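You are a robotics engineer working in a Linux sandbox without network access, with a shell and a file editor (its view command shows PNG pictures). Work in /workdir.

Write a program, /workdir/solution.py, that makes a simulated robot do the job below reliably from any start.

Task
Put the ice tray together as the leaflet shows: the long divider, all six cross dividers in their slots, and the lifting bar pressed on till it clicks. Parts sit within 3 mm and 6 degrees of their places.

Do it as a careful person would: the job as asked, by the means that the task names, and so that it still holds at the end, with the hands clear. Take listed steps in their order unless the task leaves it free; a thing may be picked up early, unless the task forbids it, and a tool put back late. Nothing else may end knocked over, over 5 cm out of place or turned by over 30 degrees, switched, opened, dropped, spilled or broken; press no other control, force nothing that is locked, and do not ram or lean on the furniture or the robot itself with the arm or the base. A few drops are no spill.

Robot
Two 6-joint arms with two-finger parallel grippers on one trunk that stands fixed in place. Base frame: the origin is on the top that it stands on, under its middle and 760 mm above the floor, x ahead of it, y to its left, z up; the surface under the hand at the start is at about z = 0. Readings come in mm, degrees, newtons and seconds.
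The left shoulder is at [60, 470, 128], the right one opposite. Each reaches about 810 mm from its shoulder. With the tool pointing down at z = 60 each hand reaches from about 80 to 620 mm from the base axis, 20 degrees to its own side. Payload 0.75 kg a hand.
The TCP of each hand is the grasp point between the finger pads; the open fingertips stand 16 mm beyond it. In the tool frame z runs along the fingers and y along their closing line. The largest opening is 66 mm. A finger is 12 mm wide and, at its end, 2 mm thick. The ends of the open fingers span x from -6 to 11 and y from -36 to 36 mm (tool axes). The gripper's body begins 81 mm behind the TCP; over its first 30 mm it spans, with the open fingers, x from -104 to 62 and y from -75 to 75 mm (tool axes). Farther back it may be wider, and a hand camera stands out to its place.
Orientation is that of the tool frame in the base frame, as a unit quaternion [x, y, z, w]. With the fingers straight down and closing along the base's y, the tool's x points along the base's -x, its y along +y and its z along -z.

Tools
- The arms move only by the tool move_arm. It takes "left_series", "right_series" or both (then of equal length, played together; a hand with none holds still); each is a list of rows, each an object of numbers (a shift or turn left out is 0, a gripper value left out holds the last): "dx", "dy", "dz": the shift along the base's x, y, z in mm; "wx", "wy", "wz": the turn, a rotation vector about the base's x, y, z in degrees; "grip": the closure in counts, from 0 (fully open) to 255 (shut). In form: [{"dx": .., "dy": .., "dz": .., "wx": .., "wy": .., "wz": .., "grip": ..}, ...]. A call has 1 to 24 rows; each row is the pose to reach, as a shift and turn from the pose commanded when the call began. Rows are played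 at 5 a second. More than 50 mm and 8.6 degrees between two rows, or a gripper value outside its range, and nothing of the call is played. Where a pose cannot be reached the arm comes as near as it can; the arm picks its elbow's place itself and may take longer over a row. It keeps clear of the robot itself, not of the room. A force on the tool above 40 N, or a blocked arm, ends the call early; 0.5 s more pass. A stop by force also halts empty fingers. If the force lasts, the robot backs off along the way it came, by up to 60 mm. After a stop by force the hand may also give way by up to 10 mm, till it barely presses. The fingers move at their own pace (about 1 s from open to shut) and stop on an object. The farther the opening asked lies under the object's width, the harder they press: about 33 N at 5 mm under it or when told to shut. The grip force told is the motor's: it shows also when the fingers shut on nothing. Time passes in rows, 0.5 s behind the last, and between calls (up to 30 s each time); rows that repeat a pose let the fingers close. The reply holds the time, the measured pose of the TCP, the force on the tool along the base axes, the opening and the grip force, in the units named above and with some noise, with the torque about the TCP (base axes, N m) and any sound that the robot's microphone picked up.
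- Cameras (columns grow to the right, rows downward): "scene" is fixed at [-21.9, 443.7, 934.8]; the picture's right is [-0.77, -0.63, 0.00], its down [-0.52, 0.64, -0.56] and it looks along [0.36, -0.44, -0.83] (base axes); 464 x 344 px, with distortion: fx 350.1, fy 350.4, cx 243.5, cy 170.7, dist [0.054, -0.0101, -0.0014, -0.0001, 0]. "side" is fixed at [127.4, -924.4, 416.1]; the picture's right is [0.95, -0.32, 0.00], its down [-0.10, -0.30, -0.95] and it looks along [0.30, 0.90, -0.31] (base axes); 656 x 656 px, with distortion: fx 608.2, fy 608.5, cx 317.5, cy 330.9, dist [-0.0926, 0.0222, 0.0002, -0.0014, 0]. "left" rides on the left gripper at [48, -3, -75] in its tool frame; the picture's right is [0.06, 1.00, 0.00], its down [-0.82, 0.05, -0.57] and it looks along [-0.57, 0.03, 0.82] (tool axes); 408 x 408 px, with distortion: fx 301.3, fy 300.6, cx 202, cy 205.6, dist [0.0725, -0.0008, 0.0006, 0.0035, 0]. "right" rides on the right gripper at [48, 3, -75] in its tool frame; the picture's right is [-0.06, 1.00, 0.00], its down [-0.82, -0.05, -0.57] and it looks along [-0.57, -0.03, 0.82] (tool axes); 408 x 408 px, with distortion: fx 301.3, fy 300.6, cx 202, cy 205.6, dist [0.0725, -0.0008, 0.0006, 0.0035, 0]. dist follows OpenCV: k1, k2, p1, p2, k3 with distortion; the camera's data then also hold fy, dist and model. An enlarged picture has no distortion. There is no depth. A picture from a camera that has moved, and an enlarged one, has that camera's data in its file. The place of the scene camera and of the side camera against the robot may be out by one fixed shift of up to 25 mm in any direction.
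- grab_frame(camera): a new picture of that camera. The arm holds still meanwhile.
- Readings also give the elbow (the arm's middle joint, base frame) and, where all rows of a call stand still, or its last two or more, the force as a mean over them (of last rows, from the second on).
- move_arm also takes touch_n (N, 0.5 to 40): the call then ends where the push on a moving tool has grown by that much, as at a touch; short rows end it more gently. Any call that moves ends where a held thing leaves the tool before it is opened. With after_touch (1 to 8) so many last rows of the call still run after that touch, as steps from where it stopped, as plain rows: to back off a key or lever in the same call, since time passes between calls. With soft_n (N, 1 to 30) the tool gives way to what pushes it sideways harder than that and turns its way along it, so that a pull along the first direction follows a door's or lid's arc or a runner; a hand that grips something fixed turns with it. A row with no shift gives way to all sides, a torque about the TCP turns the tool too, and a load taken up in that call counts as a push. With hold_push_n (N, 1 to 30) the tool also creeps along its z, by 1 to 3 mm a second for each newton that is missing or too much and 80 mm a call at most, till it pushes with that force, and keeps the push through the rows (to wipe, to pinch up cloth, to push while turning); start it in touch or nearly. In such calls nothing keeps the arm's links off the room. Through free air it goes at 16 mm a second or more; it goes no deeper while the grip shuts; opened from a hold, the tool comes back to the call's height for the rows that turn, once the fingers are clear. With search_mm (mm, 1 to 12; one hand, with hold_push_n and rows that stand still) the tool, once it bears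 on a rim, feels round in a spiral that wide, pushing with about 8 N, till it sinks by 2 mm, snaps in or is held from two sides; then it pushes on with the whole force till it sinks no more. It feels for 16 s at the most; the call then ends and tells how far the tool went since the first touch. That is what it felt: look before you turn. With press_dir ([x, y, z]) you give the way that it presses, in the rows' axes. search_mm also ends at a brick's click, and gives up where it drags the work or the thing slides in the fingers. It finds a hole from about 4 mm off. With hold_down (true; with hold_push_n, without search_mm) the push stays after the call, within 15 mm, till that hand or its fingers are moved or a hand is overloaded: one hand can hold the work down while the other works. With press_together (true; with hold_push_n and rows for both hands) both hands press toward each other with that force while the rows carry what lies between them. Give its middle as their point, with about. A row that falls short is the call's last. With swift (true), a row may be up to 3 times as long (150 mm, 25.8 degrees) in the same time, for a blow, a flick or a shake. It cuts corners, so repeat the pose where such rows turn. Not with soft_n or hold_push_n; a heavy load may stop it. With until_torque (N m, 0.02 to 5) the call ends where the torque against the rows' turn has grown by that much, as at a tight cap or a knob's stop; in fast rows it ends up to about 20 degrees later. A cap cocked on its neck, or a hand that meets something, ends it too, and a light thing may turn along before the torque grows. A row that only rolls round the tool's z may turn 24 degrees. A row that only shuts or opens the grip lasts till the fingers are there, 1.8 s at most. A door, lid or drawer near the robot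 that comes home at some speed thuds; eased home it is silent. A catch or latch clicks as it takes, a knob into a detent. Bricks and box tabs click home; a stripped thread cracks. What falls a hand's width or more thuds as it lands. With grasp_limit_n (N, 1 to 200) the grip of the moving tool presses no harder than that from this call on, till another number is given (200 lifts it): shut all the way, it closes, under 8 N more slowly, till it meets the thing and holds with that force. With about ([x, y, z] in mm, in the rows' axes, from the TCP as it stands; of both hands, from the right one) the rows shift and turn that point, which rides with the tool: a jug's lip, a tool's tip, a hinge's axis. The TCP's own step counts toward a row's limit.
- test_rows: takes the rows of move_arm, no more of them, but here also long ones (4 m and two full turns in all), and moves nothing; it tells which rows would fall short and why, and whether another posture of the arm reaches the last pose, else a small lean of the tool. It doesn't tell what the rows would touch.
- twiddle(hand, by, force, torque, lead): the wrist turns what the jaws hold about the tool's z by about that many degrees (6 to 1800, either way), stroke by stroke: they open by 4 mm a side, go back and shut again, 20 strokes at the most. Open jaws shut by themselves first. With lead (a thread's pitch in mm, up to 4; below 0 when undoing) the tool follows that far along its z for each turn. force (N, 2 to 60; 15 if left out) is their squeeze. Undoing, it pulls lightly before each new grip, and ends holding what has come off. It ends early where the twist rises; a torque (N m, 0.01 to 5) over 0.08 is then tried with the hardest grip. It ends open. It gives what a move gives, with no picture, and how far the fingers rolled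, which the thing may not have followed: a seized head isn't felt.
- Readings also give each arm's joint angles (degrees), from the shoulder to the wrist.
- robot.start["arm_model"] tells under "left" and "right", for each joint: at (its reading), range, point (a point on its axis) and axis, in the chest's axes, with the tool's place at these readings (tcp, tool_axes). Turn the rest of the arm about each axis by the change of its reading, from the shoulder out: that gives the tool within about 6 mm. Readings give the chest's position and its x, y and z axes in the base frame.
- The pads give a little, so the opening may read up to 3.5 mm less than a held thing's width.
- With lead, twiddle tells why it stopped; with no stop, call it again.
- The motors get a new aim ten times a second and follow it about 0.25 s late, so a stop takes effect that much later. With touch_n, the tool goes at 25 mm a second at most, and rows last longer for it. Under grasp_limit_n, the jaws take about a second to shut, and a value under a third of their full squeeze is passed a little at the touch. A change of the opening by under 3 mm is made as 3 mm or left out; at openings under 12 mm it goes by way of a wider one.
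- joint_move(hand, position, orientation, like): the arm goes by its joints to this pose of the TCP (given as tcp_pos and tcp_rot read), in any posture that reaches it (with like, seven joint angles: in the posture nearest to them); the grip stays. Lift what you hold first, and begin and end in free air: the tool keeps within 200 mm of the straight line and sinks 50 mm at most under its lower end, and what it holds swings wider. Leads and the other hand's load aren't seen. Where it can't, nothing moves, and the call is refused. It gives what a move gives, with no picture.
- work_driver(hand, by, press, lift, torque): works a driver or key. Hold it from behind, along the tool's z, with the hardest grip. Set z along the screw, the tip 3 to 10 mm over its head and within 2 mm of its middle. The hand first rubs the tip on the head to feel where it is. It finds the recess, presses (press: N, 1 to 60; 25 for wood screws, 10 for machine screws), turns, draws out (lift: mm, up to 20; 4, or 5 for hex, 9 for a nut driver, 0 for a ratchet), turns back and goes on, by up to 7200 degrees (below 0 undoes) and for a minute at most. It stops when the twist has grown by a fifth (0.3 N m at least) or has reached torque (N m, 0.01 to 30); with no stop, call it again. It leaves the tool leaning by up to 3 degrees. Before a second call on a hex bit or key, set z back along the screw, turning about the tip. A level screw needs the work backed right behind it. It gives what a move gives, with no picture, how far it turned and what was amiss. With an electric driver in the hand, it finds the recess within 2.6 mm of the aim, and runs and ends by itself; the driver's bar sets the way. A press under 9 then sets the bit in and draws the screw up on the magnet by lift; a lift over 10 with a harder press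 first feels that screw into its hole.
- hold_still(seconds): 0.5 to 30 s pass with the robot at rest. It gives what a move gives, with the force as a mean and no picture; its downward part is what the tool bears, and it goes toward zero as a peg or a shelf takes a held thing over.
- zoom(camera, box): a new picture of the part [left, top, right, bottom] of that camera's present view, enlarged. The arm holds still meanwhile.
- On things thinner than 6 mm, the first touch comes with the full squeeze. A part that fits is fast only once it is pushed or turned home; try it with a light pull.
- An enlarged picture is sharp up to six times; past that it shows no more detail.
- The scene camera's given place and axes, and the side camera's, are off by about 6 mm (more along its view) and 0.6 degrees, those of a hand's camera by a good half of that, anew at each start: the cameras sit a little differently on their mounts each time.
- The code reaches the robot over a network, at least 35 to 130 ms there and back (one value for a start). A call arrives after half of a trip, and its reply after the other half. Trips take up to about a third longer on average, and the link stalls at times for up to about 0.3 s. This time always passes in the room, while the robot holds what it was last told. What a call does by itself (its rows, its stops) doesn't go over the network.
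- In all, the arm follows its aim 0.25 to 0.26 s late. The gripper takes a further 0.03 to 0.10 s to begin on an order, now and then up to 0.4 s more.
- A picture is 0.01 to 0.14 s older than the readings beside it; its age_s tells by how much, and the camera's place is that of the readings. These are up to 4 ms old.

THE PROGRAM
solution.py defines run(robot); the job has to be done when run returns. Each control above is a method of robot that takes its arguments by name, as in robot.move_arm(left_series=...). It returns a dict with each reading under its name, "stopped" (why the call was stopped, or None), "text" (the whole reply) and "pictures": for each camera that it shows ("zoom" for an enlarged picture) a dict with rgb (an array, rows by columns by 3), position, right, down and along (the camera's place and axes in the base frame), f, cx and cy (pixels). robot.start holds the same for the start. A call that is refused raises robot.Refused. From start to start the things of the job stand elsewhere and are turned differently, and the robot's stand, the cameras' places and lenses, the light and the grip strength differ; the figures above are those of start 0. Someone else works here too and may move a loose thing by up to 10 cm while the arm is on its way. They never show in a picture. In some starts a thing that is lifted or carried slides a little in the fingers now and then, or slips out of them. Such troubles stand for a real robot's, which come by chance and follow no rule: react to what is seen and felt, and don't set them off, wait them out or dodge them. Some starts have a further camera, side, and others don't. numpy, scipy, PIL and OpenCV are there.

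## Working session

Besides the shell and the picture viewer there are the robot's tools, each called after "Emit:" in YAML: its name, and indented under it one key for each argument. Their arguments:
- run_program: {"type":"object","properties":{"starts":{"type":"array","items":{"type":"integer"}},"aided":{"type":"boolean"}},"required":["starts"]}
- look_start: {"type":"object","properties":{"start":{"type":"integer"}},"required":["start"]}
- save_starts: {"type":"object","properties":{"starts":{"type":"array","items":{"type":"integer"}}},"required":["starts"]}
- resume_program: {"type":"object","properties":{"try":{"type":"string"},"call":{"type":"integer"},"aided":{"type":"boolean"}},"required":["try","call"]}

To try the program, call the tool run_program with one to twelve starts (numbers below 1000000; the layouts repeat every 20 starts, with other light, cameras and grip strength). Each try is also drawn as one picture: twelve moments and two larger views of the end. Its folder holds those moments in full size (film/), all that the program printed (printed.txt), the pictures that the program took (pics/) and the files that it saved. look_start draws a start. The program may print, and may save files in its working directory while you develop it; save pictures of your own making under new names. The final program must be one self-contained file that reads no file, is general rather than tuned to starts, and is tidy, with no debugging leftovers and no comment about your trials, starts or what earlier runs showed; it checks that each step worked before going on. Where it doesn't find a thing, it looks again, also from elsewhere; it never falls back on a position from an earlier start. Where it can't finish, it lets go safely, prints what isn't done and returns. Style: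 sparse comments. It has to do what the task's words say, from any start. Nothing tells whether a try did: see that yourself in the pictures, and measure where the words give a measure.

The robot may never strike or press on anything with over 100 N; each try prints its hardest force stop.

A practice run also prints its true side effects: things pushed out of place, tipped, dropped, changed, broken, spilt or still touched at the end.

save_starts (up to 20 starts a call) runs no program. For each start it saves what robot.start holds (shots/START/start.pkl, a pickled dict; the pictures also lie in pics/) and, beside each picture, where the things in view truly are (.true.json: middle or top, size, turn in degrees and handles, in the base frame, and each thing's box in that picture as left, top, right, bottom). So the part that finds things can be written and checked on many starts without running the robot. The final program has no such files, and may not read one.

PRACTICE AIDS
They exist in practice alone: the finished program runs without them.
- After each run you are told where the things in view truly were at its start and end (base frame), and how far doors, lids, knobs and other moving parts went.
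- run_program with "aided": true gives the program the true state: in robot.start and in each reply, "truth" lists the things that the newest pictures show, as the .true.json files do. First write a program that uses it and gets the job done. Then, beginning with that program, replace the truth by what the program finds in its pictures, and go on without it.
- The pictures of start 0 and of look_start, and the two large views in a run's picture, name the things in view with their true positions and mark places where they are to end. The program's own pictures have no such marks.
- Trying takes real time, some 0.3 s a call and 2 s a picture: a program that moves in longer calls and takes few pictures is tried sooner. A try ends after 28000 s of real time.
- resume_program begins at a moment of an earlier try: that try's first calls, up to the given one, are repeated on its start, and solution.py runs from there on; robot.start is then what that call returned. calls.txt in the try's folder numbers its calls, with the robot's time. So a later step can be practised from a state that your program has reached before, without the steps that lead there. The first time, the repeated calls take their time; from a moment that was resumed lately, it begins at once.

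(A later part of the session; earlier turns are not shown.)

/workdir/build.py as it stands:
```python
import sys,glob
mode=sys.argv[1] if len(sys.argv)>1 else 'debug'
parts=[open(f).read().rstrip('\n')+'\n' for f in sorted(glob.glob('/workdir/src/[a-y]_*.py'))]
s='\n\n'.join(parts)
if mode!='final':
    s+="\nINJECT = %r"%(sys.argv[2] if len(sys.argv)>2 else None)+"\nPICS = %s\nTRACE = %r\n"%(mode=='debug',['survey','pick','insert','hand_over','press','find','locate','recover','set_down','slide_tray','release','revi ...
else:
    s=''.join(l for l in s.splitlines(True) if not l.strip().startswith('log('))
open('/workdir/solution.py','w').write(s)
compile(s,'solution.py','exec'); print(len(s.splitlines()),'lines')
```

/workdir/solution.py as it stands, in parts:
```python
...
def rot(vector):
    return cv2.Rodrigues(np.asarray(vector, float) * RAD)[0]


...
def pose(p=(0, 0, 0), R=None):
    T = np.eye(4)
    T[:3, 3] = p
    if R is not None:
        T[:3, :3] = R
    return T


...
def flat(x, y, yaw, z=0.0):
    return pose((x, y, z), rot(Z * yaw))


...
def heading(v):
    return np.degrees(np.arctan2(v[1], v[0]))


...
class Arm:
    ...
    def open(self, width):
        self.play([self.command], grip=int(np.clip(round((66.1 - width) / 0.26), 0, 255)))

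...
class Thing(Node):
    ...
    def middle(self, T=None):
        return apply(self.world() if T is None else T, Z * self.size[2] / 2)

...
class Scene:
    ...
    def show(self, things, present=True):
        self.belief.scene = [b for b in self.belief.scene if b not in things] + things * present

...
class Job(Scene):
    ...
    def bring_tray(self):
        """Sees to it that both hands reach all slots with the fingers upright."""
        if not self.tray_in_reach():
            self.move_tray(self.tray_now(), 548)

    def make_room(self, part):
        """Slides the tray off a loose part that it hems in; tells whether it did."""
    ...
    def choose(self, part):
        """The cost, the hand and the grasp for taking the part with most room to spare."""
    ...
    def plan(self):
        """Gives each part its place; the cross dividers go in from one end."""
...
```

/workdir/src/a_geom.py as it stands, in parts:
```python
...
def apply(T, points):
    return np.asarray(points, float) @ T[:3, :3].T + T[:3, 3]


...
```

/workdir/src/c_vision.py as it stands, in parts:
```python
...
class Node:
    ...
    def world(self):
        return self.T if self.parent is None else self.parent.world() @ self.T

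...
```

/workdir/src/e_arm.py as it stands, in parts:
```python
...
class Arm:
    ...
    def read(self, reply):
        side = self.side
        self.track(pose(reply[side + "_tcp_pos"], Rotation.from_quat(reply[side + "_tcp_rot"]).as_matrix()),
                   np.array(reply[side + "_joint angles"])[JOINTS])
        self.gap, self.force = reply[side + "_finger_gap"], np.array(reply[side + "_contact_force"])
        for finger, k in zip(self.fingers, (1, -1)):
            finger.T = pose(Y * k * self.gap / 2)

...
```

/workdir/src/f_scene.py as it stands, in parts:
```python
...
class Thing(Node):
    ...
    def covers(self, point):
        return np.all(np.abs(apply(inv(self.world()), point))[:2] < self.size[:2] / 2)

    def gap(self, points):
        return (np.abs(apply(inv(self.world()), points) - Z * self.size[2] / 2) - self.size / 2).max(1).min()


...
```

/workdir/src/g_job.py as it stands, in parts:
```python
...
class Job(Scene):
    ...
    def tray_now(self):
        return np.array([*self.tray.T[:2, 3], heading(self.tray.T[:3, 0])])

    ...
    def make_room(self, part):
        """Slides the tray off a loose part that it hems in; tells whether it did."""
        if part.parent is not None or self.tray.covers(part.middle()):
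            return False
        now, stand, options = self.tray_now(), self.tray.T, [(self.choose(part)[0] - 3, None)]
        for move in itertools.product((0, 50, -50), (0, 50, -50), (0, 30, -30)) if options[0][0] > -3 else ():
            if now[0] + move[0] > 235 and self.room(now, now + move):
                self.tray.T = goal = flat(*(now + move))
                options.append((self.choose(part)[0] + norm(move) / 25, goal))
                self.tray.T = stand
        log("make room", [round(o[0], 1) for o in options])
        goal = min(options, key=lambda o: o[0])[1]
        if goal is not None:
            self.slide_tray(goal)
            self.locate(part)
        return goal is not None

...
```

```bash
cd /workdir && cat > exp/room.py <<'E'
import importlib.util, pickle, json, glob, time, numpy as np
def load(p,n):
    sp=importlib.util.spec_from_file_location(n,p); m=importlib.util.module_from_spec(sp); sp.loader.exec_module(m); return m
A=load('/workdir/old/solution_final_c.py','A'); B=load('/workdir/solution.py','B')
class R:
    Refused=KeyError
def setup(m,k):
    r=R(); r.start=pickle.load(open(f'/workdir/shots/{k}/start.pkl','rb')); j=m.Job(r)
    th={}
    for f in glob.glob(f'/workdir/shots/{k}/pics/*.true.json'):
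        for t in json.load(open(f))['things']: th.setdefault(t['name'],t)
    for o,n in ((j.tray,'ice tray'),(j.rack,'divider rack'),(j.board,'drying board')):
        o.T=m.flat(*th[n]['centre'][:2],th[n]['yaw']); j.show(j.load(o))
    b=th['lifting bar']; c=b['centre']
    j.bar.T=m.flat(c[0],c[1],b['yaw'],c[2])@m.pose(R=m.rot(m.X*(0 if c[2]>30 else 90)))@m.pose(-m.Z*18); j.show([j.bar])
    j.slides=[]
    def slide(goal): j.slides.append(np.r_[goal[:2,3],m.heading(goal[:3,0])].round()); j.tray.T=goal
    j.slide_tray=slide; j.locate=lambda p:None
    return j
if __name__=='__main__':
  for k in range(20):
    out=[]
    for m in (A,B):
        j=setup(m,k); j.bring_tray(); out.append(j.slides[:])
    j.plan()
    for p in j.parts[:-1]: p.parent,p.T=j.tray,p.place
    t=time.time(); r=j.make_room(j.bar)
    print(k,out,j.bar.middle().round(),round(j.choose(j.bar)[0],1),r,round(time.time()-t,2))
  m=B; j=setup(m,7); j.tray.T=m.flat(247,-19,-4); j.plan()
  for p in j.parts[:-1]: p.parent,p.T=j.tray,p.place
  c=j.crosses[3]; c.parent=None; c.T=m.flat(254,81,-1,7)@m.pose(R=m.rot(m.X*103))@m.pose(-m.Z*23.85)
  t=time.time(); print(j.choose(c)[0], j.make_room(c), j.slides, j.choose(c)[0], time.time()-t)
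E
python3 exp/room.py
```

```text
0 [[array([254.,  32., -20.])], [array([254.,  32., -20.])]] [ 274. -290.   34.] -8.0 False 0.34
1 [[array([ 250.,  -30., -157.])], [array([ 250.,  -30., -157.])]] [ 232. -356.   11.] 1.5 False 22.93
2 [[array([ 249.,  -27., -160.])], [array([ 249.,  -27., -160.])]] [ 226. -276.   12.] -3.9 False 2.47
3 [[array([261., -31.,  21.])], [array([261., -31.,  21.])]] [ 231. -361.   12.] 1.5 False 20.82
4 [[array([251.,  33., -23.])], [array([251.,  33., -23.])]] [ 271. -295.   34.] -7.6 False 0.31
5 [[array([ 259.,  -29., -159.])], [array([ 259.,  -29., -159.])]] [ 278. -310.   34.] -7.3 False 0.3
6 [[array([252.,  27., 161.])], [array([252.,  27., 161.])]] [ 278. -260.   34.] -9.6 False 0.24
7 [[array([251.,   0.,  -1.])], [array([251.,   0.,  -1.])]] [ 270. -294.   34.] -7.6 False 0.31
8 [[array([ 248.,   -9., -175.])], [array([ 248.,   -9., -175.])]] [ 270. -320.   34.] -6.6 False 0.33
9 [[array([ 248.,  -30., -156.])], [array([ 248.,  -30., -156.])]] [ 316. -328.   13.] -2.6 False 3.0
10 [[array([250., -16.,  11.])], [array([250., -16.,  11.])]] [ 306. -348.   22.] -1.8 False 2.98
11 [[array([247.,  18., -17.])], [array([247.,  18., -17.])]] [ 282. -388.   28.] -1.5 False 2.93
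12 [[array([250., -33.,  23.])], [array([250., -33.,  23.])]] [ 250. -381.   16.] 1.0 False 23.07
13 [[array([253.,   0.,   1.])], [array([253.,   0.,   1.])]] [ 377. -364.   13.] -3.9 False 2.15
14 [[array([254.,  29., 157.])], [array([254.,  29., 157.])]] [ 263. -359.   28.] -0.2 False 2.51
15 [[array([253.,  18., -13.])], [array([253.,  18., -13.])]] [ 275. -314.   34.] -7.0 False 0.27
16 [[array([ 257.,  -25., -163.])], [array([ 257.,  -25., -163.])]] [ 300. -300.   16.] 2.4 False 14.34
17 [[array([261., -31.,  21.])], [array([261., -31.,  21.])]] [ 269. -312.   34.] -6.8 False 0.22
18 [[array([ 256.,  -30., -156.])], [array([ 256.,  -30., -156.])]] [ 225. -285.   12.] -3.1 False 1.68
19 [[array([251., -27.,  17.])], [array([251., -27.,  17.])]] [ 188. -371.   12.] 3.0 False 13.91
7.023056599541307 True [array([247., -69.,  -4.])] 2.020724217187928 1.5001919269561768
```

```bash
cd /workdir && python3 - <<'E'
p='src/g_job.py'; s=open(p).read()
old=s[s.index("        if part.parent is not None or self.tray.covers(part.middle()):"):s.index("            if now[0] + move[0] > 235")]
new='''        beside = not self.tray.covers(part.middle()) and self.tray.gap(apply(part.world(), part.shape.points)) < 60
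        if part.parent is not None or not beside:
            return False
        now, stand, options = self.tray_now(), self.tray.T, [(self.choose(part)[0] - 3, None)]
        for move in itertools.product((0, 50, -50), (0, 50, -50), (0, 30, -30)):
'''
s=s.replace(old,new)
open(p,'w').write(s)
E
python3 build.py final && python3 exp/room.py | cut -c60-; python3 build.py nopics drop
```

```text
1859 lines
] [ 274. -290.   34.] -8.0 False 0.13
57.])]] [ 232. -356.   11.] 1.5 False 1.34
60.])]] [ 226. -276.   12.] -3.9 False 1.38
] [ 231. -361.   12.] 1.5 False 1.38
] [ 271. -295.   34.] -7.6 False 0.13
59.])]] [ 278. -310.   34.] -7.3 False 0.14
] [ 278. -260.   34.] -9.6 False 0.13
] [ 270. -294.   34.] -7.6 False 0.13
75.])]] [ 270. -320.   34.] -6.6 False 0.16
56.])]] [ 316. -328.   13.] -2.6 False 1.34
]] [ 306. -348.   22.] -1.8 False 1.32
]] [ 282. -388.   28.] -1.5 False 1.28
]] [ 250. -381.   16.] 1.0 False 1.29
]] [ 377. -364.   13.] -3.9 False 1.28
]] [ 263. -359.   28.] -0.2 False 1.27
]] [ 275. -314.   34.] -7.0 False 0.13
163.])]] [ 300. -300.   16.] 2.4 False 1.28
]] [ 269. -312.   34.] -6.8 False 0.14
156.])]] [ 225. -285.   12.] -3.1 False 1.09
]] [ 188. -371.   12.] 3.0 False 0.94
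217187928 1.6099920272827148
2104 lines
```

Emit:
run_program:
  starts: [207,200,204,208,211,215]

```text
start 207: the program ran to its end; ended at 1232 s after 751 calls; force stops 0; side effects: none; picture: runs/051_start207/film.png
truly, at the start (base frame, mm): ice tray middle [341.0, -30.0, 18.0], turned -37.0 degrees; long divider middle [330.0, -294.0, 31.0], turned -90.0 degrees; cross divider middle [283.0, 320.0, 34.0], turned 4.0 degrees; cross divider middle [286.0, 282.0, 34.0], turned 4.0 degrees; cross divider middle [289.0, 244.0, 34.0], turned 4.0 degrees; cross divider middle [292.0, 206.0, 34.0], turned 4.0 degrees; cross divider middle [295.0, 169.0, 34.0], turned 4.0 degrees; cross divider middle [298.0, 131.0, 34.0], turned 4.0 degrees; lifting bar middle [270.0, -294.0, 34.0], turned -90.0 degrees; divider rack middle [290.0, 225.0, 11.0], turned -86.0 degrees; nutcracker lever middle [667.0, 412.0, 200.0], turned to 100.0 degrees (shut 0.0, open 100.0); nutcracker middle [527.0, 412.0, 29.0], turned -90.0 degrees; drying board middle [300.0, -294.0, 11.0], turned -90.0 degrees; coffee mill crank middle [650.0, -14.0, 237.0], turned to 0.0 degrees (shut 0.0, open 360.0); crisper box middle [475.0, 556.0, 86.0], turned -90.0 degrees
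truly, at the end (base frame, mm): ice tray middle [347.0, -31.0, 18.0], turned -36.0 degrees; long divider middle [347.0, -32.0, 25.0], turned 144.0 degrees; cross divider middle [306.0, -2.0, 28.0], turned 54.0 degrees; cross divider middle [333.0, -21.0, 28.0], turned 54.0 degrees; cross divider middle [361.0, -41.0, 28.0], turned 54.0 degrees; cross divider middle [278.0, 18.0, 28.0], turned -126.0 degrees; cross divider middle [388.0, -61.0, 28.0], turned -126.0 degrees; cross divider middle [416.0, -81.0, 28.0], turned -126.0 degrees; lifting bar middle [347.0, -32.0, 50.0], turned 144.0 degrees; divider rack middle [290.0, 226.0, 11.0], turned -85.0 degrees; drying board middle [303.0, -293.0, 11.0], turned -91.0 degrees; ice tray leaflet middle [634.0, -319.0, 133.0], turned -82.0 degrees; coffee mill crank middle [650.0, -14.0, 237.0], turned to 0.0 degrees (shut 0.0, open 360.0); nutcracker middle [527.0, 412.0, 29.0], turned -90.0 degrees; nutcracker lever middle [667.0, 412.0, 200.0], turned to 100.0 degrees (shut 0.0, open 100.0); crisper box middle [475.0, 556.0, 86.0], turned -90.0 degrees
truly, parts that move: nutcracker lever turns from 0 (shut) to 100 (open) degrees: 100 at the start, 100 to 100 on the way, 100 at the end; coffee mill crank turns from 0 (shut) to 360 (open) degrees: 0 at the start, 0 to 0 on the way, 0 at the end
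Trying again: the part slipped out of the right hand.
Trying again: the part slipped out of the left hand.
Trying again: the part slipped out of the left hand.
Trying again: the part slipped out of the right hand.
The ice tray is assembled.

start 200: the program ran to its end; ended at 1370 s after 826 calls; force stops 0; side effects: none; picture: runs/051_start200/film.png
truly, at the start (base frame, mm): ice tray middle [314.0, 22.0, 18.0], turned -86.0 degrees; long divider middle [334.0, -292.0, 31.0], turned -92.0 degrees; cross divider middle [308.0, 405.0, 34.0], turned 0.0 degrees; cross divider middle [308.0, 367.0, 34.0], turned 0.0 degrees; cross divider middle [308.0, 329.0, 34.0], turned 0.0 degrees; cross divider middle [308.0, 291.0, 34.0], turned 0.0 degrees; cross divider middle [308.0, 253.0, 34.0], turned 0.0 degrees; cross divider middle [308.0, 215.0, 34.0], turned 0.0 degrees; lifting bar middle [274.0, -290.0, 34.0], turned -92.0 degrees; divider rack middle [308.0, 310.0, 11.0], turned -90.0 degrees; coffee mill crank middle [650.0, 36.0, 237.0], turned to 0.0 degrees (shut 0.0, open 360.0); drying board middle [304.0, -291.0, 11.0], turned -92.0 degrees; nutcracker lever middle [667.0, 462.0, 200.0], turned to 100.0 degrees (shut 0.0, open 100.0); nutcracker middle [527.0, 462.0, 29.0], turned -90.0 degrees; crisper box middle [475.0, 606.0, 86.0], turned -90.0 degrees
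truly, at the end (base frame, mm): ice tray middle [311.0, 17.0, 18.0], turned -86.0 degrees; long divider middle [312.0, 17.0, 25.0], turned 94.0 degrees; cross divider middle [308.0, 68.0, 28.0], turned 4.0 degrees; cross divider middle [310.0, 34.0, 28.0], turned 4.0 degrees; cross divider middle [313.0, 0.0, 28.0], turned 4.0 degrees; cross divider middle [306.0, 102.0, 28.0], turned -176.0 degrees; cross divider middle [315.0, -34.0, 28.0], turned -176.0 degrees; cross divider middle [317.0, -68.0, 28.0], turned -176.0 degrees; lifting bar middle [312.0, 17.0, 50.0], turned -86.0 degrees; drying board middle [303.0, -291.0, 11.0], turned -93.0 degrees; divider rack middle [307.0, 307.0, 11.0], turned -90.0 degrees
truly, parts that move: coffee mill crank turns from 0 (shut) to 360 (open) degrees: 0 at the start, 0 to 0 on the way, 0 at the end; nutcracker lever turns from 0 (shut) to 100 (open) degrees: 100 at the start, 100 to 100 on the way, 100 at the end
Trying again: the part slipped out of the right hand.
Trying again: the part slipped out of the left hand.
Trying again: the part slipped out of the left hand.
Trying again: the part slipped out of the left hand.
Trying again: the part slipped out of the left hand.
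Trying again: the part slipped out of the right hand.
Trying again: the right hand met something.
Trying again: the right hand met something.
The ice tray is assembled.

start 204: the program ran to its end; ended at 1280 s after 784 calls; force stops 0; side effects: none; picture: runs/051_start204/film.png
truly, at the start (base frame, mm): ice tray middle [331.0, -7.0, 18.0], turned -59.0 degrees; long divider middle [330.0, -294.0, 31.0], turned -89.0 degrees; cross divider middle [308.0, 355.0, 34.0], turned 0.0 degrees; cross divider middle [308.0, 317.0, 34.0], turned 0.0 degrees; cross divider middle [308.0, 279.0, 34.0], turned 0.0 degrees; cross divider middle [308.0, 241.0, 34.0], turned 0.0 degrees; cross divider middle [308.0, 203.0, 34.0], turned 0.0 degrees; cross divider middle [308.0, 165.0, 34.0], turned 0.0 degrees; lifting bar middle [270.0, -295.0, 34.0], turned -89.0 degrees; divider rack middle [308.0, 260.0, 11.0], turned -90.0 degrees; nutcracker lever middle [667.0, 412.0, 200.0], turned to 100.0 degrees (shut 0.0, open 100.0); crisper box middle [475.0, 556.0, 86.0], turned -90.0 degrees; drying board middle [300.0, -294.0, 11.0], turned -89.0 degrees; nutcracker middle [527.0, 412.0, 29.0], turned -90.0 degrees; coffee mill crank middle [650.0, -14.0, 237.0], turned to 0.0 degrees (shut 0.0, open 360.0); ice tray leaflet middle [634.0, -233.0, 133.0], turned -97.0 degrees
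truly, at the end (base frame, mm): ice tray middle [337.0, -8.0, 18.0], turned -57.0 degrees; long divider middle [336.0, -8.0, 25.0], turned -57.0 degrees; cross divider middle [309.0, 35.0, 28.0], turned 33.0 degrees; cross divider middle [328.0, 6.0, 28.0], turned 33.0 degrees; cross divider middle [346.0, -22.0, 28.0], turned 33.0 degrees; cross divider middle [291.0, 63.0, 28.0], turned -147.0 degrees; cross divider middle [365.0, -51.0, 28.0], turned -147.0 degrees; cross divider middle [383.0, -79.0, 28.0], turned -147.0 degrees; lifting bar middle [335.0, -9.0, 50.0], turned -57.0 degrees; divider rack middle [308.0, 264.0, 11.0], turned -90.0 degrees; drying board middle [300.0, -294.0, 11.0], turned -89.0 degrees; nutcracker lever middle [667.0, 412.0, 200.0], turned to 100.0 degrees (shut 0.0, open 100.0); nutcracker middle [527.0, 412.0, 29.0], turned -90.0 degrees; coffee mill crank middle [650.0, -14.0, 237.0], turned to 0.0 degrees (shut 0.0, open 360.0); ice tray leaflet middle [634.0, -233.0, 133.0], turned -97.0 degrees; crisper box middle [475.0, 556.0, 86.0], turned -90.0 degrees
truly, parts that move: nutcracker lever turns from 0 (shut) to 100 (open) degrees: 100 at the start, 100 to 100 on the way, 100 at the end; coffee mill crank turns from 0 (shut) to 360 (open) degrees: 0 at the start, 0 to 0 on the way, 0 at the end
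Trying again: the part slipped out of the right hand.
Trying again: the part slipped out of the left hand.
Trying again: the part slipped out of the left hand.
Trying again: the cross divider 4 caught on its way in.
Trying again: the part slipped out of the right hand.
The ice tray is assembled.

start 208: the program ran to its end; ended at 1715 s after 861 calls; force stops 0; side effects: none; picture: runs/051_start208/film.png
truly, at the start (base frame, mm): ice tray middle [338.0, -49.0, 18.0], turned 149.0 degrees; long divider middle [330.0, -324.0, 31.0], turned -93.0 degrees; cross divider middle [302.0, 345.0, 34.0], turned 2.0 degrees; cross divider middle [303.0, 307.0, 34.0], turned 2.0 degrees; cross divider middle [305.0, 269.0, 34.0], turned 2.0 degrees; cross divider middle [307.0, 231.0, 34.0], turned 2.0 degrees; cross divider middle [308.0, 193.0, 34.0], turned 2.0 degrees; cross divider middle [310.0, 155.0, 34.0], turned 2.0 degrees; lifting bar middle [270.0, -320.0, 34.0], turned -93.0 degrees; divider rack middle [306.0, 250.0, 11.0], turned -88.0 degrees; coffee mill crank middle [650.0, -14.0, 237.0], turned to 0.0 degrees (shut 0.0, open 360.0); drying board middle [300.0, -322.0, 11.0], turned -93.0 degrees; nutcracker middle [527.0, 412.0, 29.0], turned -90.0 degrees; nutcracker lever middle [667.0, 412.0, 200.0], turned to 100.0 degrees (shut 0.0, open 100.0); ice tray leaflet middle [639.0, -283.0, 133.0], turned -96.0 degrees; crisper box middle [475.0, 556.0, 86.0], turned -90.0 degrees
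truly, at the end (base frame, mm): ice tray middle [254.0, -33.0, 18.0], turned -162.0 degrees; long divider middle [254.0, -33.0, 25.0], turned -162.0 degrees; cross divider middle [270.0, -28.0, 28.0], turned 109.0 degrees; cross divider middle [325.0, 260.0, 23.0], turned 4.0 degrees; cross divider middle [238.0, -39.0, 28.0], turned -72.0 degrees; cross divider middle [302.0, -17.0, 28.0], turned -72.0 degrees; cross divider middle [205.0, -49.0, 28.0], turned -72.0 degrees; cross divider middle [173.0, -60.0, 28.0], turned -72.0 degrees; lifting bar middle [270.0, -320.0, 34.0], turned -93.0 degrees; divider rack middle [326.0, 232.0, 11.0], turned -86.0 degrees; drying board middle [299.0, -322.0, 11.0], turned -93.0 degrees; coffee mill crank middle [650.0, -14.0, 237.0], turned to 0.0 degrees (shut 0.0, open 360.0); nutcracker middle [527.0, 412.0, 29.0], turned -90.0 degrees; nutcracker lever middle [667.0, 412.0, 200.0], turned to 100.0 degrees (shut 0.0, open 100.0); folded white t-shirt middle [271.0, -370.0, -174.0], turned -89.0 degrees; crisper box middle [475.0, 556.0, 86.0], turned -90.0 degrees
truly, parts that move: coffee mill crank turns from 0 (shut) to 360 (open) degrees: 0 at the start, 0 to 0 on the way, 0 at the end; nutcracker lever turns from 0 (shut) to 100 (open) degrees: 100 at the start, 100 to 100 on the way, 100 at the end
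Trying again: the part slipped out of the right hand.
Trying again: the part slipped out of the left hand.
Trying again: the part slipped out of the left hand.
Trying again: the part slipped out of the left hand.
Trying again: the left hand did not get the grip it meant.
Trying again: the left hand did not get the grip it meant.
Trying again: the left hand met something.
Trying again: the left hand met something.
Trying again: the left hand met something.
Trying again: the left hand met something.
Trying again: the left hand met something.
Trying again: the left hand met something.
Trying again: the left hand met something.
Trying again: the left hand met something.
Trying again: the left hand met something.
Could not assemble the tray: the left hand met something.
Not done: cross divider 2, lifting bar.

start 211: the program ran to its end; ended at 1098 s after 671 calls; force stops 0; side effects: none; picture: runs/051_start211/film.png
truly, at the start (base frame, mm): ice tray middle [327.0, 19.0, 18.0], turned -23.0 degrees; long divider middle [328.0, -332.0, 31.0], turned -90.0 degrees; cross divider middle [293.0, 351.0, 34.0], turned 2.0 degrees; cross divider middle [295.0, 313.0, 34.0], turned 2.0 degrees; cross divider middle [296.0, 275.0, 34.0], turned 2.0 degrees; cross divider middle [297.0, 237.0, 34.0], turned 2.0 degrees; cross divider middle [298.0, 199.0, 34.0], turned 2.0 degrees; cross divider middle [299.0, 161.0, 34.0], turned 2.0 degrees; lifting bar middle [282.0, -388.0, 28.0], turned -95.0 degrees; divider rack middle [296.0, 256.0, 11.0], turned -88.0 degrees; coffee mill crank middle [650.0, -14.0, 237.0], turned to 0.0 degrees (shut 0.0, open 360.0); drying board middle [298.0, -332.0, 11.0], turned -90.0 degrees; nutcracker lever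 middle [667.0, 412.0, 200.0], turned to 100.0 degrees (shut 0.0, open 100.0); crisper box middle [475.0, 556.0, 86.0], turned -90.0 degrees; nutcracker middle [527.0, 412.0, 29.0], turned -90.0 degrees
truly, at the end (base frame, mm): ice tray middle [326.0, 11.0, 18.0], turned -23.0 degrees; long divider middle [326.0, 11.0, 25.0], turned -23.0 degrees; cross divider middle [248.0, 44.0, 28.0], turned -113.0 degrees; cross divider middle [279.0, 31.0, 28.0], turned 67.0 degrees; cross divider middle [311.0, 17.0, 28.0], turned 67.0 degrees; cross divider middle [342.0, 4.0, 28.0], turned -113.0 degrees; cross divider middle [373.0, -9.0, 28.0], turned -113.0 degrees; cross divider middle [404.0, -23.0, 28.0], turned 67.0 degrees; lifting bar middle [326.0, 11.0, 50.0], turned -23.0 degrees; divider rack middle [296.0, 257.0, 11.0], turned -88.0 degrees; drying board middle [295.0, -332.0, 11.0], turned -90.0 degrees; ice tray leaflet middle [648.0, -358.0, 133.0], turned -91.0 degrees; coffee mill crank middle [650.0, -14.0, 237.0], turned to 0.0 degrees (shut 0.0, open 360.0); crisper box middle [475.0, 556.0, 86.0], turned -90.0 degrees; nutcracker middle [527.0, 412.0, 29.0], turned -90.0 degrees
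truly, parts that move: coffee mill crank turns from 0 (shut) to 360 (open) degrees: 0 at the start, 0 to 0 on the way, 0 at the end; nutcracker lever turns from 0 (shut) to 100 (open) degrees: 100 at the start, 100 to 100 on the way, 100 at the end
Trying again: the part slipped out of the right hand.
Trying again: the part slipped out of the left hand.
Trying again: the part slipped out of the left hand.
Trying again: the part slipped out of the right hand.
Trying again: the lifting bar sits badly in the hand.
The ice tray is assembled.

start 215: the program ran to its end; ended at 1504 s after 850 calls; force stops 0; side effects: none; picture: runs/051_start215/film.png
truly, at the start (base frame, mm): ice tray middle [333.0, -2.0, 18.0], turned -25.0 degrees; long divider middle [335.0, -315.0, 31.0], turned -91.0 degrees; cross divider middle [306.0, 339.0, 34.0], turned 3.0 degrees; cross divider middle [309.0, 302.0, 34.0], turned 3.0 degrees; cross divider middle [311.0, 264.0, 34.0], turned 3.0 degrees; cross divider middle [313.0, 226.0, 34.0], turned 3.0 degrees; cross divider middle [315.0, 188.0, 34.0], turned 3.0 degrees; cross divider middle [317.0, 150.0, 34.0], turned 3.0 degrees; lifting bar middle [275.0, -314.0, 34.0], turned -91.0 degrees; divider rack middle [312.0, 245.0, 11.0], turned -87.0 degrees; coffee mill crank middle [650.0, -14.0, 237.0], turned to 0.0 degrees (shut 0.0, open 360.0); drying board middle [305.0, -314.0, 11.0], turned -91.0 degrees; nutcracker lever middle [667.0, 412.0, 200.0], turned to 100.0 degrees (shut 0.0, open 100.0); crisper box middle [475.0, 556.0, 86.0], turned -90.0 degrees; ice tray leaflet middle [621.0, -333.0, 133.0], turned -79.0 degrees; nutcracker middle [527.0, 412.0, 29.0], turned -90.0 degrees
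truly, at the end (base frame, mm): ice tray middle [234.0, 23.0, 18.0], turned -19.0 degrees; long divider middle [234.0, 23.0, 25.0], turned 161.0 degrees; cross divider middle [312.0, 351.0, 23.0], turned 6.0 degrees; cross divider middle [218.0, 28.0, 28.0], turned 71.0 degrees; cross divider middle [249.0, 18.0, 28.0], turned -109.0 degrees; cross divider middle [186.0, 40.0, 28.0], turned 71.0 degrees; cross divider middle [282.0, 6.0, 28.0], turned -109.0 degrees; cross divider middle [314.0, -5.0, 28.0], turned -109.0 degrees; lifting bar middle [268.0, -313.0, 34.0], turned -91.0 degrees; drying board middle [302.0, -314.0, 11.0], turned -91.0 degrees; divider rack middle [303.0, 264.0, 11.0], turned -84.0 degrees; ice tray leaflet middle [621.0, -333.0, 133.0], turned -79.0 degrees; coffee mill crank middle [650.0, -14.0, 237.0], turned to 0.0 degrees (shut 0.0, open 360.0)
truly, parts that move: coffee mill crank turns from 0 (shut) to 360 (open) degrees: 0 at the start, 0 to 0 on the way, 0 at the end; nutcracker lever turns from 0 (shut) to 100 (open) degrees: 100 at the start, 100 to 100 on the way, 100 at the end
Trying again: the part slipped out of the right hand.
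Trying again: the part slipped out of the left hand.
Trying again: the part slipped out of the left hand.
Trying again: the left hand did not get the grip it meant.
Trying again: the left hand did not get the grip it meant.
Trying again: the left hand met something.
Trying again: the left hand did not get the grip it meant.
Trying again: the left hand did not get the grip it meant.
Trying again: the left hand met something.
Trying again: the left hand met something.
Trying again: the left hand met something.
Trying again: the left hand did not get the grip it meant.
Trying again: the left hand met something.
Could not assemble the tray: the left hand met something.
Not done: cross divider 6, lifting bar.
```

```bash
cd /workdir && grep -v '^\[.*\] m[0-9]' runs/051_start215/log.txt | grep -v "distance\|\] grasp\|withdraw\|recover\|find rack" | awk '/locate cross divider 6/{f=1} f' | head -110 | cut -c1-170
```

```text
[402 636.1] > locate cross divider 6
[409 648.2] inspect [0.14, 0.17, 0.14] (array([320.1, 341.5,  15.7]), array([ 0.5, -1.6,  9.9]))
[413 659.0] inspect [0.82, 0.59, 0.89, 0.59, 0.89, 0.59, 0.89, 0.89, 0.59] (array([330.4, 317.3,  22.9]), array([-0.5, 10. ,  0.1]))
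[413 659.0] > pick cross divider 6
[423 680.9] sink 6 [ 0.1  0.  -6.1] [ 2.3 -0.9  0. ]
[424 681.9] sink 4 [-0.5 -0.5 -4.9] [-1.7  1.   2.1]
[425 683.0] sink 2 [ 0.9  0.2 -2.4] [ 1.6 -0.1  1.6]
[426 684.2] sink 0 [ 1.2  0.3 -1. ] [-1.6  0.1  0.7]
[426 684.2] at grasp [ 1.2  0.3 -1.  -0.1  0.3 -0.2]
[428 690.9] gap 13.7 47.7
[428 690.9] TROUBLE the left hand did not get the grip it meant
[436 705.4] > locate cross divider 6
[443 717.2] inspect [0.14, 0.2, 0.18] (array([325.3, 331.9,  10.9]), array([ 0.4, -0.6, 10. ]))
[447 727.4] inspect [0.87, 0.08, 0.87, 0.62, 0.33, 0.62, 0.87, 0.87, 0.62] (array([331.2, 306.8,  11.3]), array([-0.3,  8.7,  4.9]))
[447 727.4] make room [np.float64(-7.0), np.float64(-4.0), np.float64(-2.8), np.float64(-2.8), np.float64(-2.0), np.float64(-1.6), np.float64(-1.6), np.float64(-2.0), np.
[447 727.4] > pick cross divider 3
[457 752.9] sink 6 [ 0.6  0.1 -5.5] [ 1.5 -3.7 -0.4]
[458 754.0] sink 4 [ 1.   0.4 -3.6] [-0.3 -0.4  2. ]
[459 755.0] sink 2 [-0.5 -0.5 -2.4] [-0.9  2.7  0.9]
[460 756.1] sink 0 [-0.1 -0.   0.2] [ 0.4 -1.7  1.9]
[460 756.1] at grasp [-0.1 -0.   0.2  0.1  0.2  0. ]
[462 758.7] gap 46.8 47.7
[465 761.7] in hand [-0.7 -0.1  0.   0.2  0.3 -0.4]
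[465 761.7] > hand_over cross divider 3
[467 767.3] in hand [-0.8 -0.4  0.1 -0.2  0.4 -0.1]
[478 782.7] at grasp [ 0.5  0.9  0.2 -0.3  0.1 -0.3]
[480 785.0] gap 2.2 3.0
[484 793.1] in hand [-3.6  0.2 -0.5  0.2 -0.2 -0.2]
[484 793.1] > insert cross divider 3
[489 801.4] error [ 4.2  0.1 56.6 -0.3 -1.2 -0.4] [-2.3  0.1  0.1  0.1 -1.  -0. ]
[495 807.6] error [-0.5 -0.6 39.9 -0.2  0.1  0.2] [-2.3  0.1  0.2  0.  -1.  -0. ]
[499 816.3] error [-0.9  0.  21.4 -0.7  0.6  0.7] [-2.4  0.1  0.1  0.1 -1.  -0. ]
[502 820.6] error [-0.1  0.   0.  -0.1  0.3 -0.2] [-2.4  0.1  0.1  0.1 -1.   0.1]
[502 820.6] > release cross divider 3
[507 826.4] seated (True, array([-0.2,  0. ,  0.1,  0.2, -0.1, -0.2]))
[507 826.4] > locate cross divider 6
[514 842.2] inspect [-0.03, 0.05, 0.26] (array([326.6, 338.4,  12. ]), array([ 0.3, -1.3,  9.9]))
[518 851.6] inspect [0.88, 0.15, 0.87, 0.63, 0.43, 0.64, 0.87, 0.88, 0.64] (array([333. , 310.2,  11.1]), array([-0.5,  8.6,  5.1]))
[518 851.6] > pick cross divider 6
[534 885.3] sink 6 [ 0.5  0.8 -7.8] [ 4.1 -6.3 11.7]
[535 886.4] sink 4 [-0.   1.5 -5.5] [ 0.8 -1.5  2.9]
[536 887.5] sink 2 [-0.   1.7 -5.2] [-1.3 -4.4 11.9]
[537 888.6] sink 0 [ 0.2  1.6 -5. ] [-2.4 -5.1 14.1]
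[537 888.6] at grasp [ 0.2  1.6 -5.  -0.4  0.3  0.1]
[539 891.3] gap 0.0 47.7
[539 891.3] TROUBLE the left hand did not get the grip it meant
[547 907.5] > locate cross divider 6
[554 919.0] inspect [0.2, 0.16, 0.26] (array([319.8, 350.1,  24.1]), array([ 0.4, -2.4,  9.7]))
[558 929.0] inspect [0.89, 0.14, 0.88, 0.62, 0.44, 0.62, 0.88, 0.88, 0.62] (array([330.1, 324.5,   9.9]), array([-0.7,  8.4,  5.3]))
[558 929.0] > pick cross divider 6
[564 948.6] FORCE left [-1.3 -6.9 17.9] [294.1 323.8  50.5]
[565 949.6] FORCE left [-2.  -5.6 20.2] [294.3 324.   50.4]
[566 950.7] FORCE left [-2.  -7.8 26. ] [294.4 324.   50.2]
[566 950.7] TROUBLE the left hand met something
[567 951.8] FORCE left [-4.7 -0.9 35.3] [294.2 328.1  52.6]
[573 964.4] > locate cross divider 6
[580 976.1] inspect [0.08, 0.22, 0.26] (array([320.7, 349.6,  23.4]), array([ 0.2, -2.3,  9.7]))
[584 987.1] inspect [0.87, 0.11, 0.86, 0.6, 0.38, 0.6, 0.86, 0.86, 0.6] (array([330.3, 323.6,  10.4]), array([-0.7,  8.5,  5.2]))
[584 987.1] > pick cross divider 6
[599 1016.3] sink 6 [ 0.6 -0.9 -6.1] [-0.2 -0.6 -3. ]
[600 1017.3] sink 4 [-0.1 -0.6 -5.9] [ 0.5 -2.7  2.6]
[601 1018.5] sink 2 [-0.3 -0.9 -5.5] [-1.3 -5.  13.2]
[602 1019.5] FORCE left [-0.2 -6.  17.4] [360.9 335.3  40. ]
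[602 1019.5] sink 0 [-0.7 -1.  -5.3] [-0.2 -6.  17.4]
[603 1020.6] at grasp [-0.7 -0.6 -5.6 -0.  -0.4  0.5]
[605 1023.3] gap 0.0 47.7
[605 1023.3] TROUBLE the left hand did not get the grip it meant
[613 1038.5] > locate cross divider 6
[620 1050.0] inspect [0.01, 0.29, 0.26] (array([321.6, 352. ,   9.5]), array([ 0.3, -0.8, 10. ]))
[624 1060.6] inspect [0.87, 0.31, 0.87, 0.6, 0.43, 0.6, 0.86, 0.86, 0.6] (array([329. , 325.7,  10.5]), array([-0.8,  8.5,  5.2]))
[624 1060.6] > pick cross divider 6
[640 1093.2] sink 6 [ 0.9  0.6 -8.1] [ 3.4 -5.6 14.5]
[641 1094.3] sink 4 [ 1.   1.4 -5.6] [ 0.2 -3.2  6.4]
[642 1095.4] sink 2 [ 0.7  1.5 -5.3] [ 2.9 -7.  12.8]
[643 1096.4] FORCE left [ 1.1 -6.4 19. ] [353.7 337.1  39.6]
[643 1096.4] sink 0 [ 0.7  1.9 -5. ] [ 1.1 -6.4 19. ]
[644 1097.5] at grasp [ 0.6  1.5 -5.2 -0.3  0.7 -0.1]
[646 1100.2] gap 0.0 47.7
[646 1100.2] TROUBLE the left hand did not get the grip it meant
[654 1116.6] > locate cross divider 6
[661 1128.6] inspect [0.11, 0.28, 0.25] (array([319.6, 358.4,   8.5]), array([ 0.3, -0.6, 10. ]))
[665 1139.0] inspect [0.85, 0.17, 0.85, 0.58, 0.4, 0.58, 0.85, 0.85, 0.58] (array([326.6, 331.7,  11.7]), array([-0.9,  8.7,  4.8]))
[665 1139.0] > pick cross divider 6
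[675 1162.3] FORCE left [-1.1 -8.9 24.1] [355.9 337.   51.2]
[675 1162.3] TROUBLE the left hand met something
[682 1176.1] > locate cross divider 6
[689 1187.7] inspect [0.03, 0.27, 0.24] (array([316. , 358.9,   8.8]), array([ 0.5, -0.9,  9.9]))
[693 1198.0] inspect [0.8, 0.34, 0.86, 0.59, 0.41, 0.6, 0.86, 0.86, 0.6] (array([323.8, 330.9,  11.7]), array([-0.9,  8.7,  4.8]))
[693 1198.0] > pick cross divider 6
[713 1234.4] sink 6 [ 0.8  0.5 -8.1] [ 5.2 -6.6 12.3]
[714 1235.5] sink 4 [ 1.   0.9 -7.9] [ 1.5 -5.9 12.5]
[715 1236.5] FORCE left [ 2.3 -6.5 17.9] [348.6 342.8  42.5]
[715 1236.5] sink 2 [ 1.2  1.2 -7.8] [ 2.3 -6.5 17.9]
[716 1237.6] TROUBLE the left hand met something
[723 1252.3] > locate cross divider 6
[730 1262.8] inspect [0.02, 0.01, 0.23] (array([313.7, 360.3,  21.1]), array([-0.1, -2.4,  9.7]))
[734 1273.1] inspect [0.72, 0.29, 0.85, 0.6, 0.43, 0.61, 0.85, 0.85, 0.61] (array([321.3, 332.1,  11.6]), array([-0.9,  8.7,  4.8]))
[734 1273.1] > pick cross divider 6
[741 1294.8] FORCE left [-1.9 -7.  30.4] [281.3 332.4  51.6]
[741 1294.8] TROUBLE the left hand met something
[742 1295.8] FORCE left [-3.  -4.7 34.2] [281.2 333.9  52.7]
[748 1309.2] > locate cross divider 6
[755 1319.9] inspect [0.05, -0.0, 0.29] (array([308.9, 356.5,  32.5]), array([ 0.8, -3.5,  9.3]))
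[759 1329.4] inspect [0.49, 0.1, 0.85, 0.6, 0.42, 0.59, 0.85, 0.85, 0.59] (array([321.5, 331.8,  11.5]), array([-0.8,  8.7,  4.9]))
[759 1329.4] > pick cross divider 6
[776 1357.4] sink 6 [-0.2  2.  -4.7] [-1.5  0.9 -0.7]
[777 1358.4] sink 4 [-0.4  0.2 -5.5] [-0.4  2.6  6.4]
[778 1359.5] FORCE left [ 0.7 -6.  18.6] [351.7 346.6  40.3]
[778 1359.5] sink 2 [-0.4 -0.1 -5.1] [ 0.7 -6.  18.6]
[779 1360.5] at grasp [-0.4  0.5 -5.4  0.1 -0.4 -0. ]
```

```bash
cd /workdir && grep -v '^\[.*\] m[0-9]' runs/051_start208/log.txt | grep -v "distance\|withdraw\|recover\|find rack" | awk '/INJECT drop/{n++} n>=3' | uniq | head -120 | cut -c1-170
```

```text
[308 475.0] INJECT drop at [314.7 278.9 142.2]
[309 479.1] STOPPED move_arm injected drop left the tool
[309 479.1] TROUBLE the part slipped out of the left hand
[317 492.3] > locate cross divider 2
[325 506.9] inspect [0.18, 0.19, 0.14] (array([300.3, 305.9,  20.8]), array([ 0.2, -0.3, 10. ]))
[331 526.1] inspect [0.12, 0.91, 0.65, 0.91, 0.65, 0.65, 0.91, 0.91, 0.65] (array([299.7, 287.9,  23.6]), array([  0. , -10. ,  -0.2]))
[331 526.1] grasp cross divider 2 (-4.8, 'left', 5, False, array([36.2, 14.5, 23.9])) (-4.2, 'left', 5, False, array([29.8, 14.5, 23.9]))
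[331 526.1] > pick cross divider 2
[331 526.1] grasp cross divider 2 (-4.8, 'left', 5, False, array([36.2, 14.5, 23.9])) (-4.2, 'left', 5, False, array([29.8, 14.5, 23.9]))
[341 550.8] sink 6 [ 0.1 -1.  -5.3] [-3.3  1.5 -0.6]
[342 551.8] sink 4 [-0.4 -0.6 -4.5] [ 2.7 -1.4 -0.1]
[343 552.8] sink 2 [-0.4 -0.7 -1.2] [ 0.7 -1.3  2.1]
[344 553.8] sink 0 [-0.2 -1.2 -0.6] [ 1.5 -1.4  0.9]
[344 553.8] at grasp [-0.2 -1.2 -0.6  0.3 -0.  -0.2]
[346 556.5] gap 46.8 47.7
[347 557.6] STOPPED move_arm stopped in row 4 (left hand): the held thing left the tool; the commanded pose is now the measured one
[347 557.6] TROUBLE the part slipped out of the left hand
[356 574.4] > locate cross divider 2
[364 588.8] inspect [0.09, 0.41, 0.37, 0.38, 0.38, 0.41, 0.38] (array([301.8, 297. ,  26.3]), array([-0.4, -0.8, 10. ]))
[370 610.2] inspect [0.24, 0.93, 0.64, 0.93, 0.64, 0.64, 0.93, 0.93, 0.64] (array([298.2, 296. ,  22.8]), array([  0.5, -10. ,   0.1]))
[370 610.2] grasp cross divider 2 (-4.3, 'left', 5, False, array([29.8, 14.5, 23.9])) (-3.1, 'left', 5, False, array([-29.8,  14.5,  23.9]))
[370 610.2] > pick cross divider 2
[370 610.2] grasp cross divider 2 (-4.3, 'left', 5, False, array([29.8, 14.5, 23.9])) (-3.1, 'left', 5, False, array([-29.8,  14.5,  23.9]))
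[380 632.5] sink 6 [ 0.2 -0.  -6.2] [ 2.2 -1.6  0.5]
[381 633.4] sink 4 [ 0.6 -0.1 -4.5] [-1.2  0.5  1. ]
[382 634.4] sink 2 [-0.2  0.6 -2.5] [ 0.  -0.2  2.1]
[383 635.4] sink 0 [ 0.2  0.8 -0.3] [ 1.1 -0.4  2.5]
[383 635.4] at grasp [ 0.2  0.8 -0.3  0.  -0.1 -0.2]
[384 641.0] FORCE left [-1.1  0.1 17.5] [334.9 266.7  44.5]
[385 642.0] gap 12.6 47.7
[385 642.0] TROUBLE the left hand did not get the grip it meant
[393 658.2] > locate cross divider 2
[401 672.5] inspect [0.07, 0.44, 0.27, 0.4, 0.38, 0.39, 0.4] (array([293. , 303.1,  23. ]), array([ 0. , -0.7, 10. ]))
[407 695.1] inspect [0.33, 0.89, 0.38, 0.46, 0.65, 0.65, 0.89, 0.89, 0.65] (array([297.3, 303.3,  10.6]), array([ 0.6, -8.6,  5.1]))
[407 695.1] grasp cross divider 2 (20.2, 'left', 5, False, array([36.2, 14.5, 23.9])) (23.2, 'left', 8, False, array([36.2, 14.5, 23.9]))
[407 695.1] grasp cross divider 1 (-7.3, 'left', 0, False, array([16. , -0. , 41.7])) (-6.1, 'left', 0, False, array([-16. ,   0. ,  41.7]))
[407 695.1] grasp cross divider 4 (3.3, 'left', 8, False, array([-36.2,  14.5,  23.9])) (3.4, 'left', 5, False, array([-36.2,  14.5,  23.9]))
[407 695.1] > pick cross divider 1
[407 695.1] grasp cross divider 1 (-7.3, 'left', 0, False, array([16. , -0. , 41.7])) (-6.1, 'left', 0, False, array([-16. ,   0. ,  41.7]))
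[417 717.8] at grasp [-0.2  0.5 -0.7 -0.2 -0.2 -0.2]
[419 719.7] gap 1.7 3.0
[422 722.5] in hand [ 1.1  0.2 -0.6  0.2 -0.1  0. ]
[422 722.5] > insert cross divider 1
[426 729.0] error [-2.1  0.2 58.2 -0.3  0.7  0.2] [ 1.2  0.2 -0.4  0.1  0.1  0. ]
[430 732.8] error [-0.7 -0.1 39.6  0.1  0.1  0.1] [ 1.3  0.1 -0.5  0.  -0.1  0. ]
[434 741.4] error [ 0.5  0.3 18.7 -0.1  0.3  0.3] [ 0.8  0.  -0.8 -0.1  0.1 -0.1]
[437 745.1] error [-0.3  0.  -0.4 -0.1  0.3  0.3] [ 0.9 -0.  -0.7 -0.1  0.2 -0.1]
[437 745.1] > release cross divider 1
[442 751.6] seated (True, array([-0.5, -0.1, -0. , -0.4,  0.7,  0.1]))
[442 751.6] > locate cross divider 4
[450 771.5] inspect [0.17, 0.91, 0.66, 0.91, 0.65, 0.65, 0.91, 0.91, 0.65] (array([233.4,  97.5,   1.5]), array([4.9, 8.5, 1.9]))
[450 771.5] grasp cross divider 4 (0.2, 'left', 5, False, array([-36.2,  14.5,  23.9])) (0.7, 'left', 5, False, array([-29.8,  14.5,  23.9]))
[450 771.5] grasp cross divider 2 (23.2, 'left', 5, False, array([36.2, 14.5, 23.9])) (25.3, 'left', 5, False, array([-29.8,  14.5,  23.9]))
[450 771.5] grasp cross divider 4 (0.2, 'left', 5, False, array([-36.2,  14.5,  23.9])) (0.7, 'left', 5, False, array([-29.8,  14.5,  23.9]))
[450 771.5] make room [np.float64(-2.8), np.float64(0.2), np.float64(1.4), np.float64(2.2), np.float64(2.5), np.float64(2.2), np.float64(2.5), np.float64(2.5), np.float64
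[450 771.5] > pick cross divider 4
[450 771.5] grasp cross divider 4 (0.2, 'left', 5, False, array([-36.2,  14.5,  23.9])) (0.7, 'left', 5, False, array([-29.8,  14.5,  23.9]))
[463 797.3] sink 6 [ 0.5  0.6 -6.8] [-0.7  1.6 -0.9]
[464 798.3] sink 4 [ 0.4 -0.5 -2.4] [ 0.3 -0.5  0.6]
[465 799.3] sink 2 [-0.2  0.2 -2.3] [ 2.5 -5.1 -0.5]
[466 800.3] sink 0 [-0.2 -0.4 -0.9] [ 0.3 -3.  -0.2]
[466 800.3] at grasp [-0.2 -0.4 -0.9  0.2 -0.2  0.1]
[468 802.7] gap 0.0 47.7
[468 802.7] TROUBLE the left hand did not get the grip it meant
[476 818.1] > locate cross divider 4
[484 835.6] inspect [0.01, 0.97, 0.74, 0.97, 0.74] (array([233.3,  97.1,   0.9]), array([ 5.1,  8.6, -0.2]))
[484 835.6] grasp cross divider 4 (-1.1, 'left', 5, False, array([29.8, 14.5, 23.9])) (-0.5, 'left', 5, False, array([36.2, 14.5, 23.9]))
[484 835.6] grasp cross divider 2 (21.8, 'left', 5, False, array([36.2, 14.5, 23.9])) (24.8, 'left', 8, False, array([36.2, 14.5, 23.9]))
[484 835.6] grasp cross divider 4 (-1.1, 'left', 5, False, array([29.8, 14.5, 23.9])) (-0.5, 'left', 5, False, array([36.2, 14.5, 23.9]))
[484 835.6] make room [np.float64(-4.1), np.float64(-1.1), np.float64(0.1), np.float64(0.9), np.float64(1.2), np.float64(0.9), np.float64(1.2), np.float64(1.2), np.float6
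[484 835.6] > pick cross divider 4
[484 835.6] grasp cross divider 4 (-1.1, 'left', 5, False, array([29.8, 14.5, 23.9])) (-0.5, 'left', 5, False, array([36.2, 14.5, 23.9]))
[494 858.1] sink 6 [-1.4 -0.1 -6.7] [ 1.1 -1.7  1.1]
[495 859.1] sink 4 [-0.9  0.4 -3.4] [ 1.7 -0.7  1.5]
[496 860.1] sink 2 [ 0.3  0.1 -1.8] [-0.5  1.7  1.1]
[497 861.1] sink 0 [-0.1  0.   0.6] [ 0.2 -0.2  1.4]
[497 861.1] at grasp [-0.1  0.   0.6  0.1 -0.1  0.2]
[499 863.8] gap 46.8 47.7
[502 866.6] in hand [-0.2  1.2 -0.3 -0.1 -0.3 -0.2]
[502 866.6] > hand_over cross divider 4
[505 873.1] in hand [-0.6  1.  -0.3  0.1 -0.3 -0.4]
[515 885.9] at grasp [-0.1 -0.1 -0.1 -0.  -0.3 -0. ]
[517 887.9] gap 2.2 3.0
[521 894.9] in hand [ 1.9 -0.1  2.9 -0.1  0.3 -0.3]
[521 894.9] > insert cross divider 4
[527 905.4] error [ 2.2  0.6 54.9 -0.5 -0.6  0. ] [ 2.7 -0.2  2.3 -0.1 -0.2 -0.2]
[531 908.9] error [-0.  -0.3 38.9  0.1  0.  -0.1] [ 2.6 -0.2  2.3 -0.1 -0.1 -0.2]
[535 918.0] error [ 0.4 -0.  17.9  0.1 -0.1 -0.3] [ 3.  -0.2  2.1 -0.1 -0.2 -0.2]
[538 922.3] error [ 1.1 -0.6 -0.2  0.  -0.6 -0.3] [ 3.4 -0.2  1.8 -0.1 -0.6 -0.1]
[538 922.3] > release cross divider 4
[543 928.9] seated (True, array([ 0.4, -0.4,  0.2, -0.5,  0.2, -0.1]))
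[543 928.9] > locate cross divider 2
[551 948.5] inspect [0.29, 0.35, 0.24, 0.4, 0.33, 0.37, 0.36] (array([297.9, 302.6,  65.8]), array([  0. ,   0.1, -10. ]))
[557 971.2] inspect [0.37, 0.9, 0.36, 0.49, 0.66, 0.66, 0.89, 0.9, 0.66] (array([298.4, 304.4,  10.2]), array([ 0.6, -8.5,  5.2]))
[557 971.2] grasp cross divider 2 (21.3, 'left', 5, False, array([36.2, 14.5, 23.9])) (22.8, 'left', 8, False, array([36.2, 14.5, 23.9]))
[557 971.2] > pick cross divider 2
[557 971.2] grasp cross divider 2 (21.3, 'left', 5, False, array([36.2, 14.5, 23.9])) (22.8, 'left', 8, False, array([36.2, 14.5, 23.9]))
[565 997.4] FORCE left [-8.7  6.3 17.1] [343.4 297.4  51. ]
[566 998.4] FORCE left [-0.1  2.  18.6] [343.2 296.5  48.2]
[568 1000.4] FORCE left [ 0.7  0.5 17.1] [343.2 296.5  48.2]
[571 1003.0] FORCE left [ 1.5 -0.5 18.3] [343.2 296.6  48.1]
[572 1004.2] FORCE left [-7.6  4.5 18.7] [343.2 296.3  48.1]
[573 1005.2] FORCE left [-1.7  4.  19.8] [343.3 296.2  48.2]
[574 1006.4] FORCE left [-1.5  7.1 21.3] [343.4 296.1  48.2]
[575 1007.4] FORCE left [-2.8  4.4 21.1] [343.5 296.   48.1]
[576 1008.4] FORCE left [ 0.   2.6 17.1] [343.5 296.1  48.1]
[577 1009.4] sink 6 [ -3.3  -5.  -11.8] [-0.2  2.5 16.5]
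[578 1010.3] FORCE left [-5.9  9.6 27.1] [343.7 295.9  48.2]
[578 1010.3] sink 4 [ -3.5  -5.1 -11.8] [-5.9  9.6 27.1]
[579 1011.4] TROUBLE the left hand met something
[586 1026.1] > locate cross divider 2
[594 1041.6] inspect [0.11, 0.36, 0.23, 0.4, 0.34, 0.35, 0.38] (array([298.9, 302.5,  66.1]), array([ -0.,   0., -10.]))
[600 1065.6] inspect [0.37, 0.9, 0.39, 0.51, 0.65, 0.65, 0.9, 0.9, 0.65] (array([299.3, 304. ,  10.5]), array([ 0.6, -8.5,  5.2]))
[600 1065.6] grasp cross divider 2 (22.0, 'left', 5, False, array([36.2, 14.5, 23.9])) (23.6, 'left', 5, False, array([-29.8,  14.5,  23.9]))
[600 1065.6] > pick cross divider 2
[600 1065.6] grasp cross divider 2 (22.0, 'left', 5, False, array([36.2, 14.5, 23.9])) (23.6, 'left', 5, False, array([-29.8,  14.5,  23.9]))
[606 1088.0] FORCE left [-8.   7.4 18.1] [343.7 297.5  50.9]
[607 1089.0] FORCE left [-4.3  6.1 17.2] [344.9 296.2  51.2]
[608 1090.0] FORCE left [ 0.4  2.3 17.3] [344.9 296.3  51. ]
[609 1091.0] FORCE left [ 1.3  1.1 18.4] [344.9 296.3  50.9]
```

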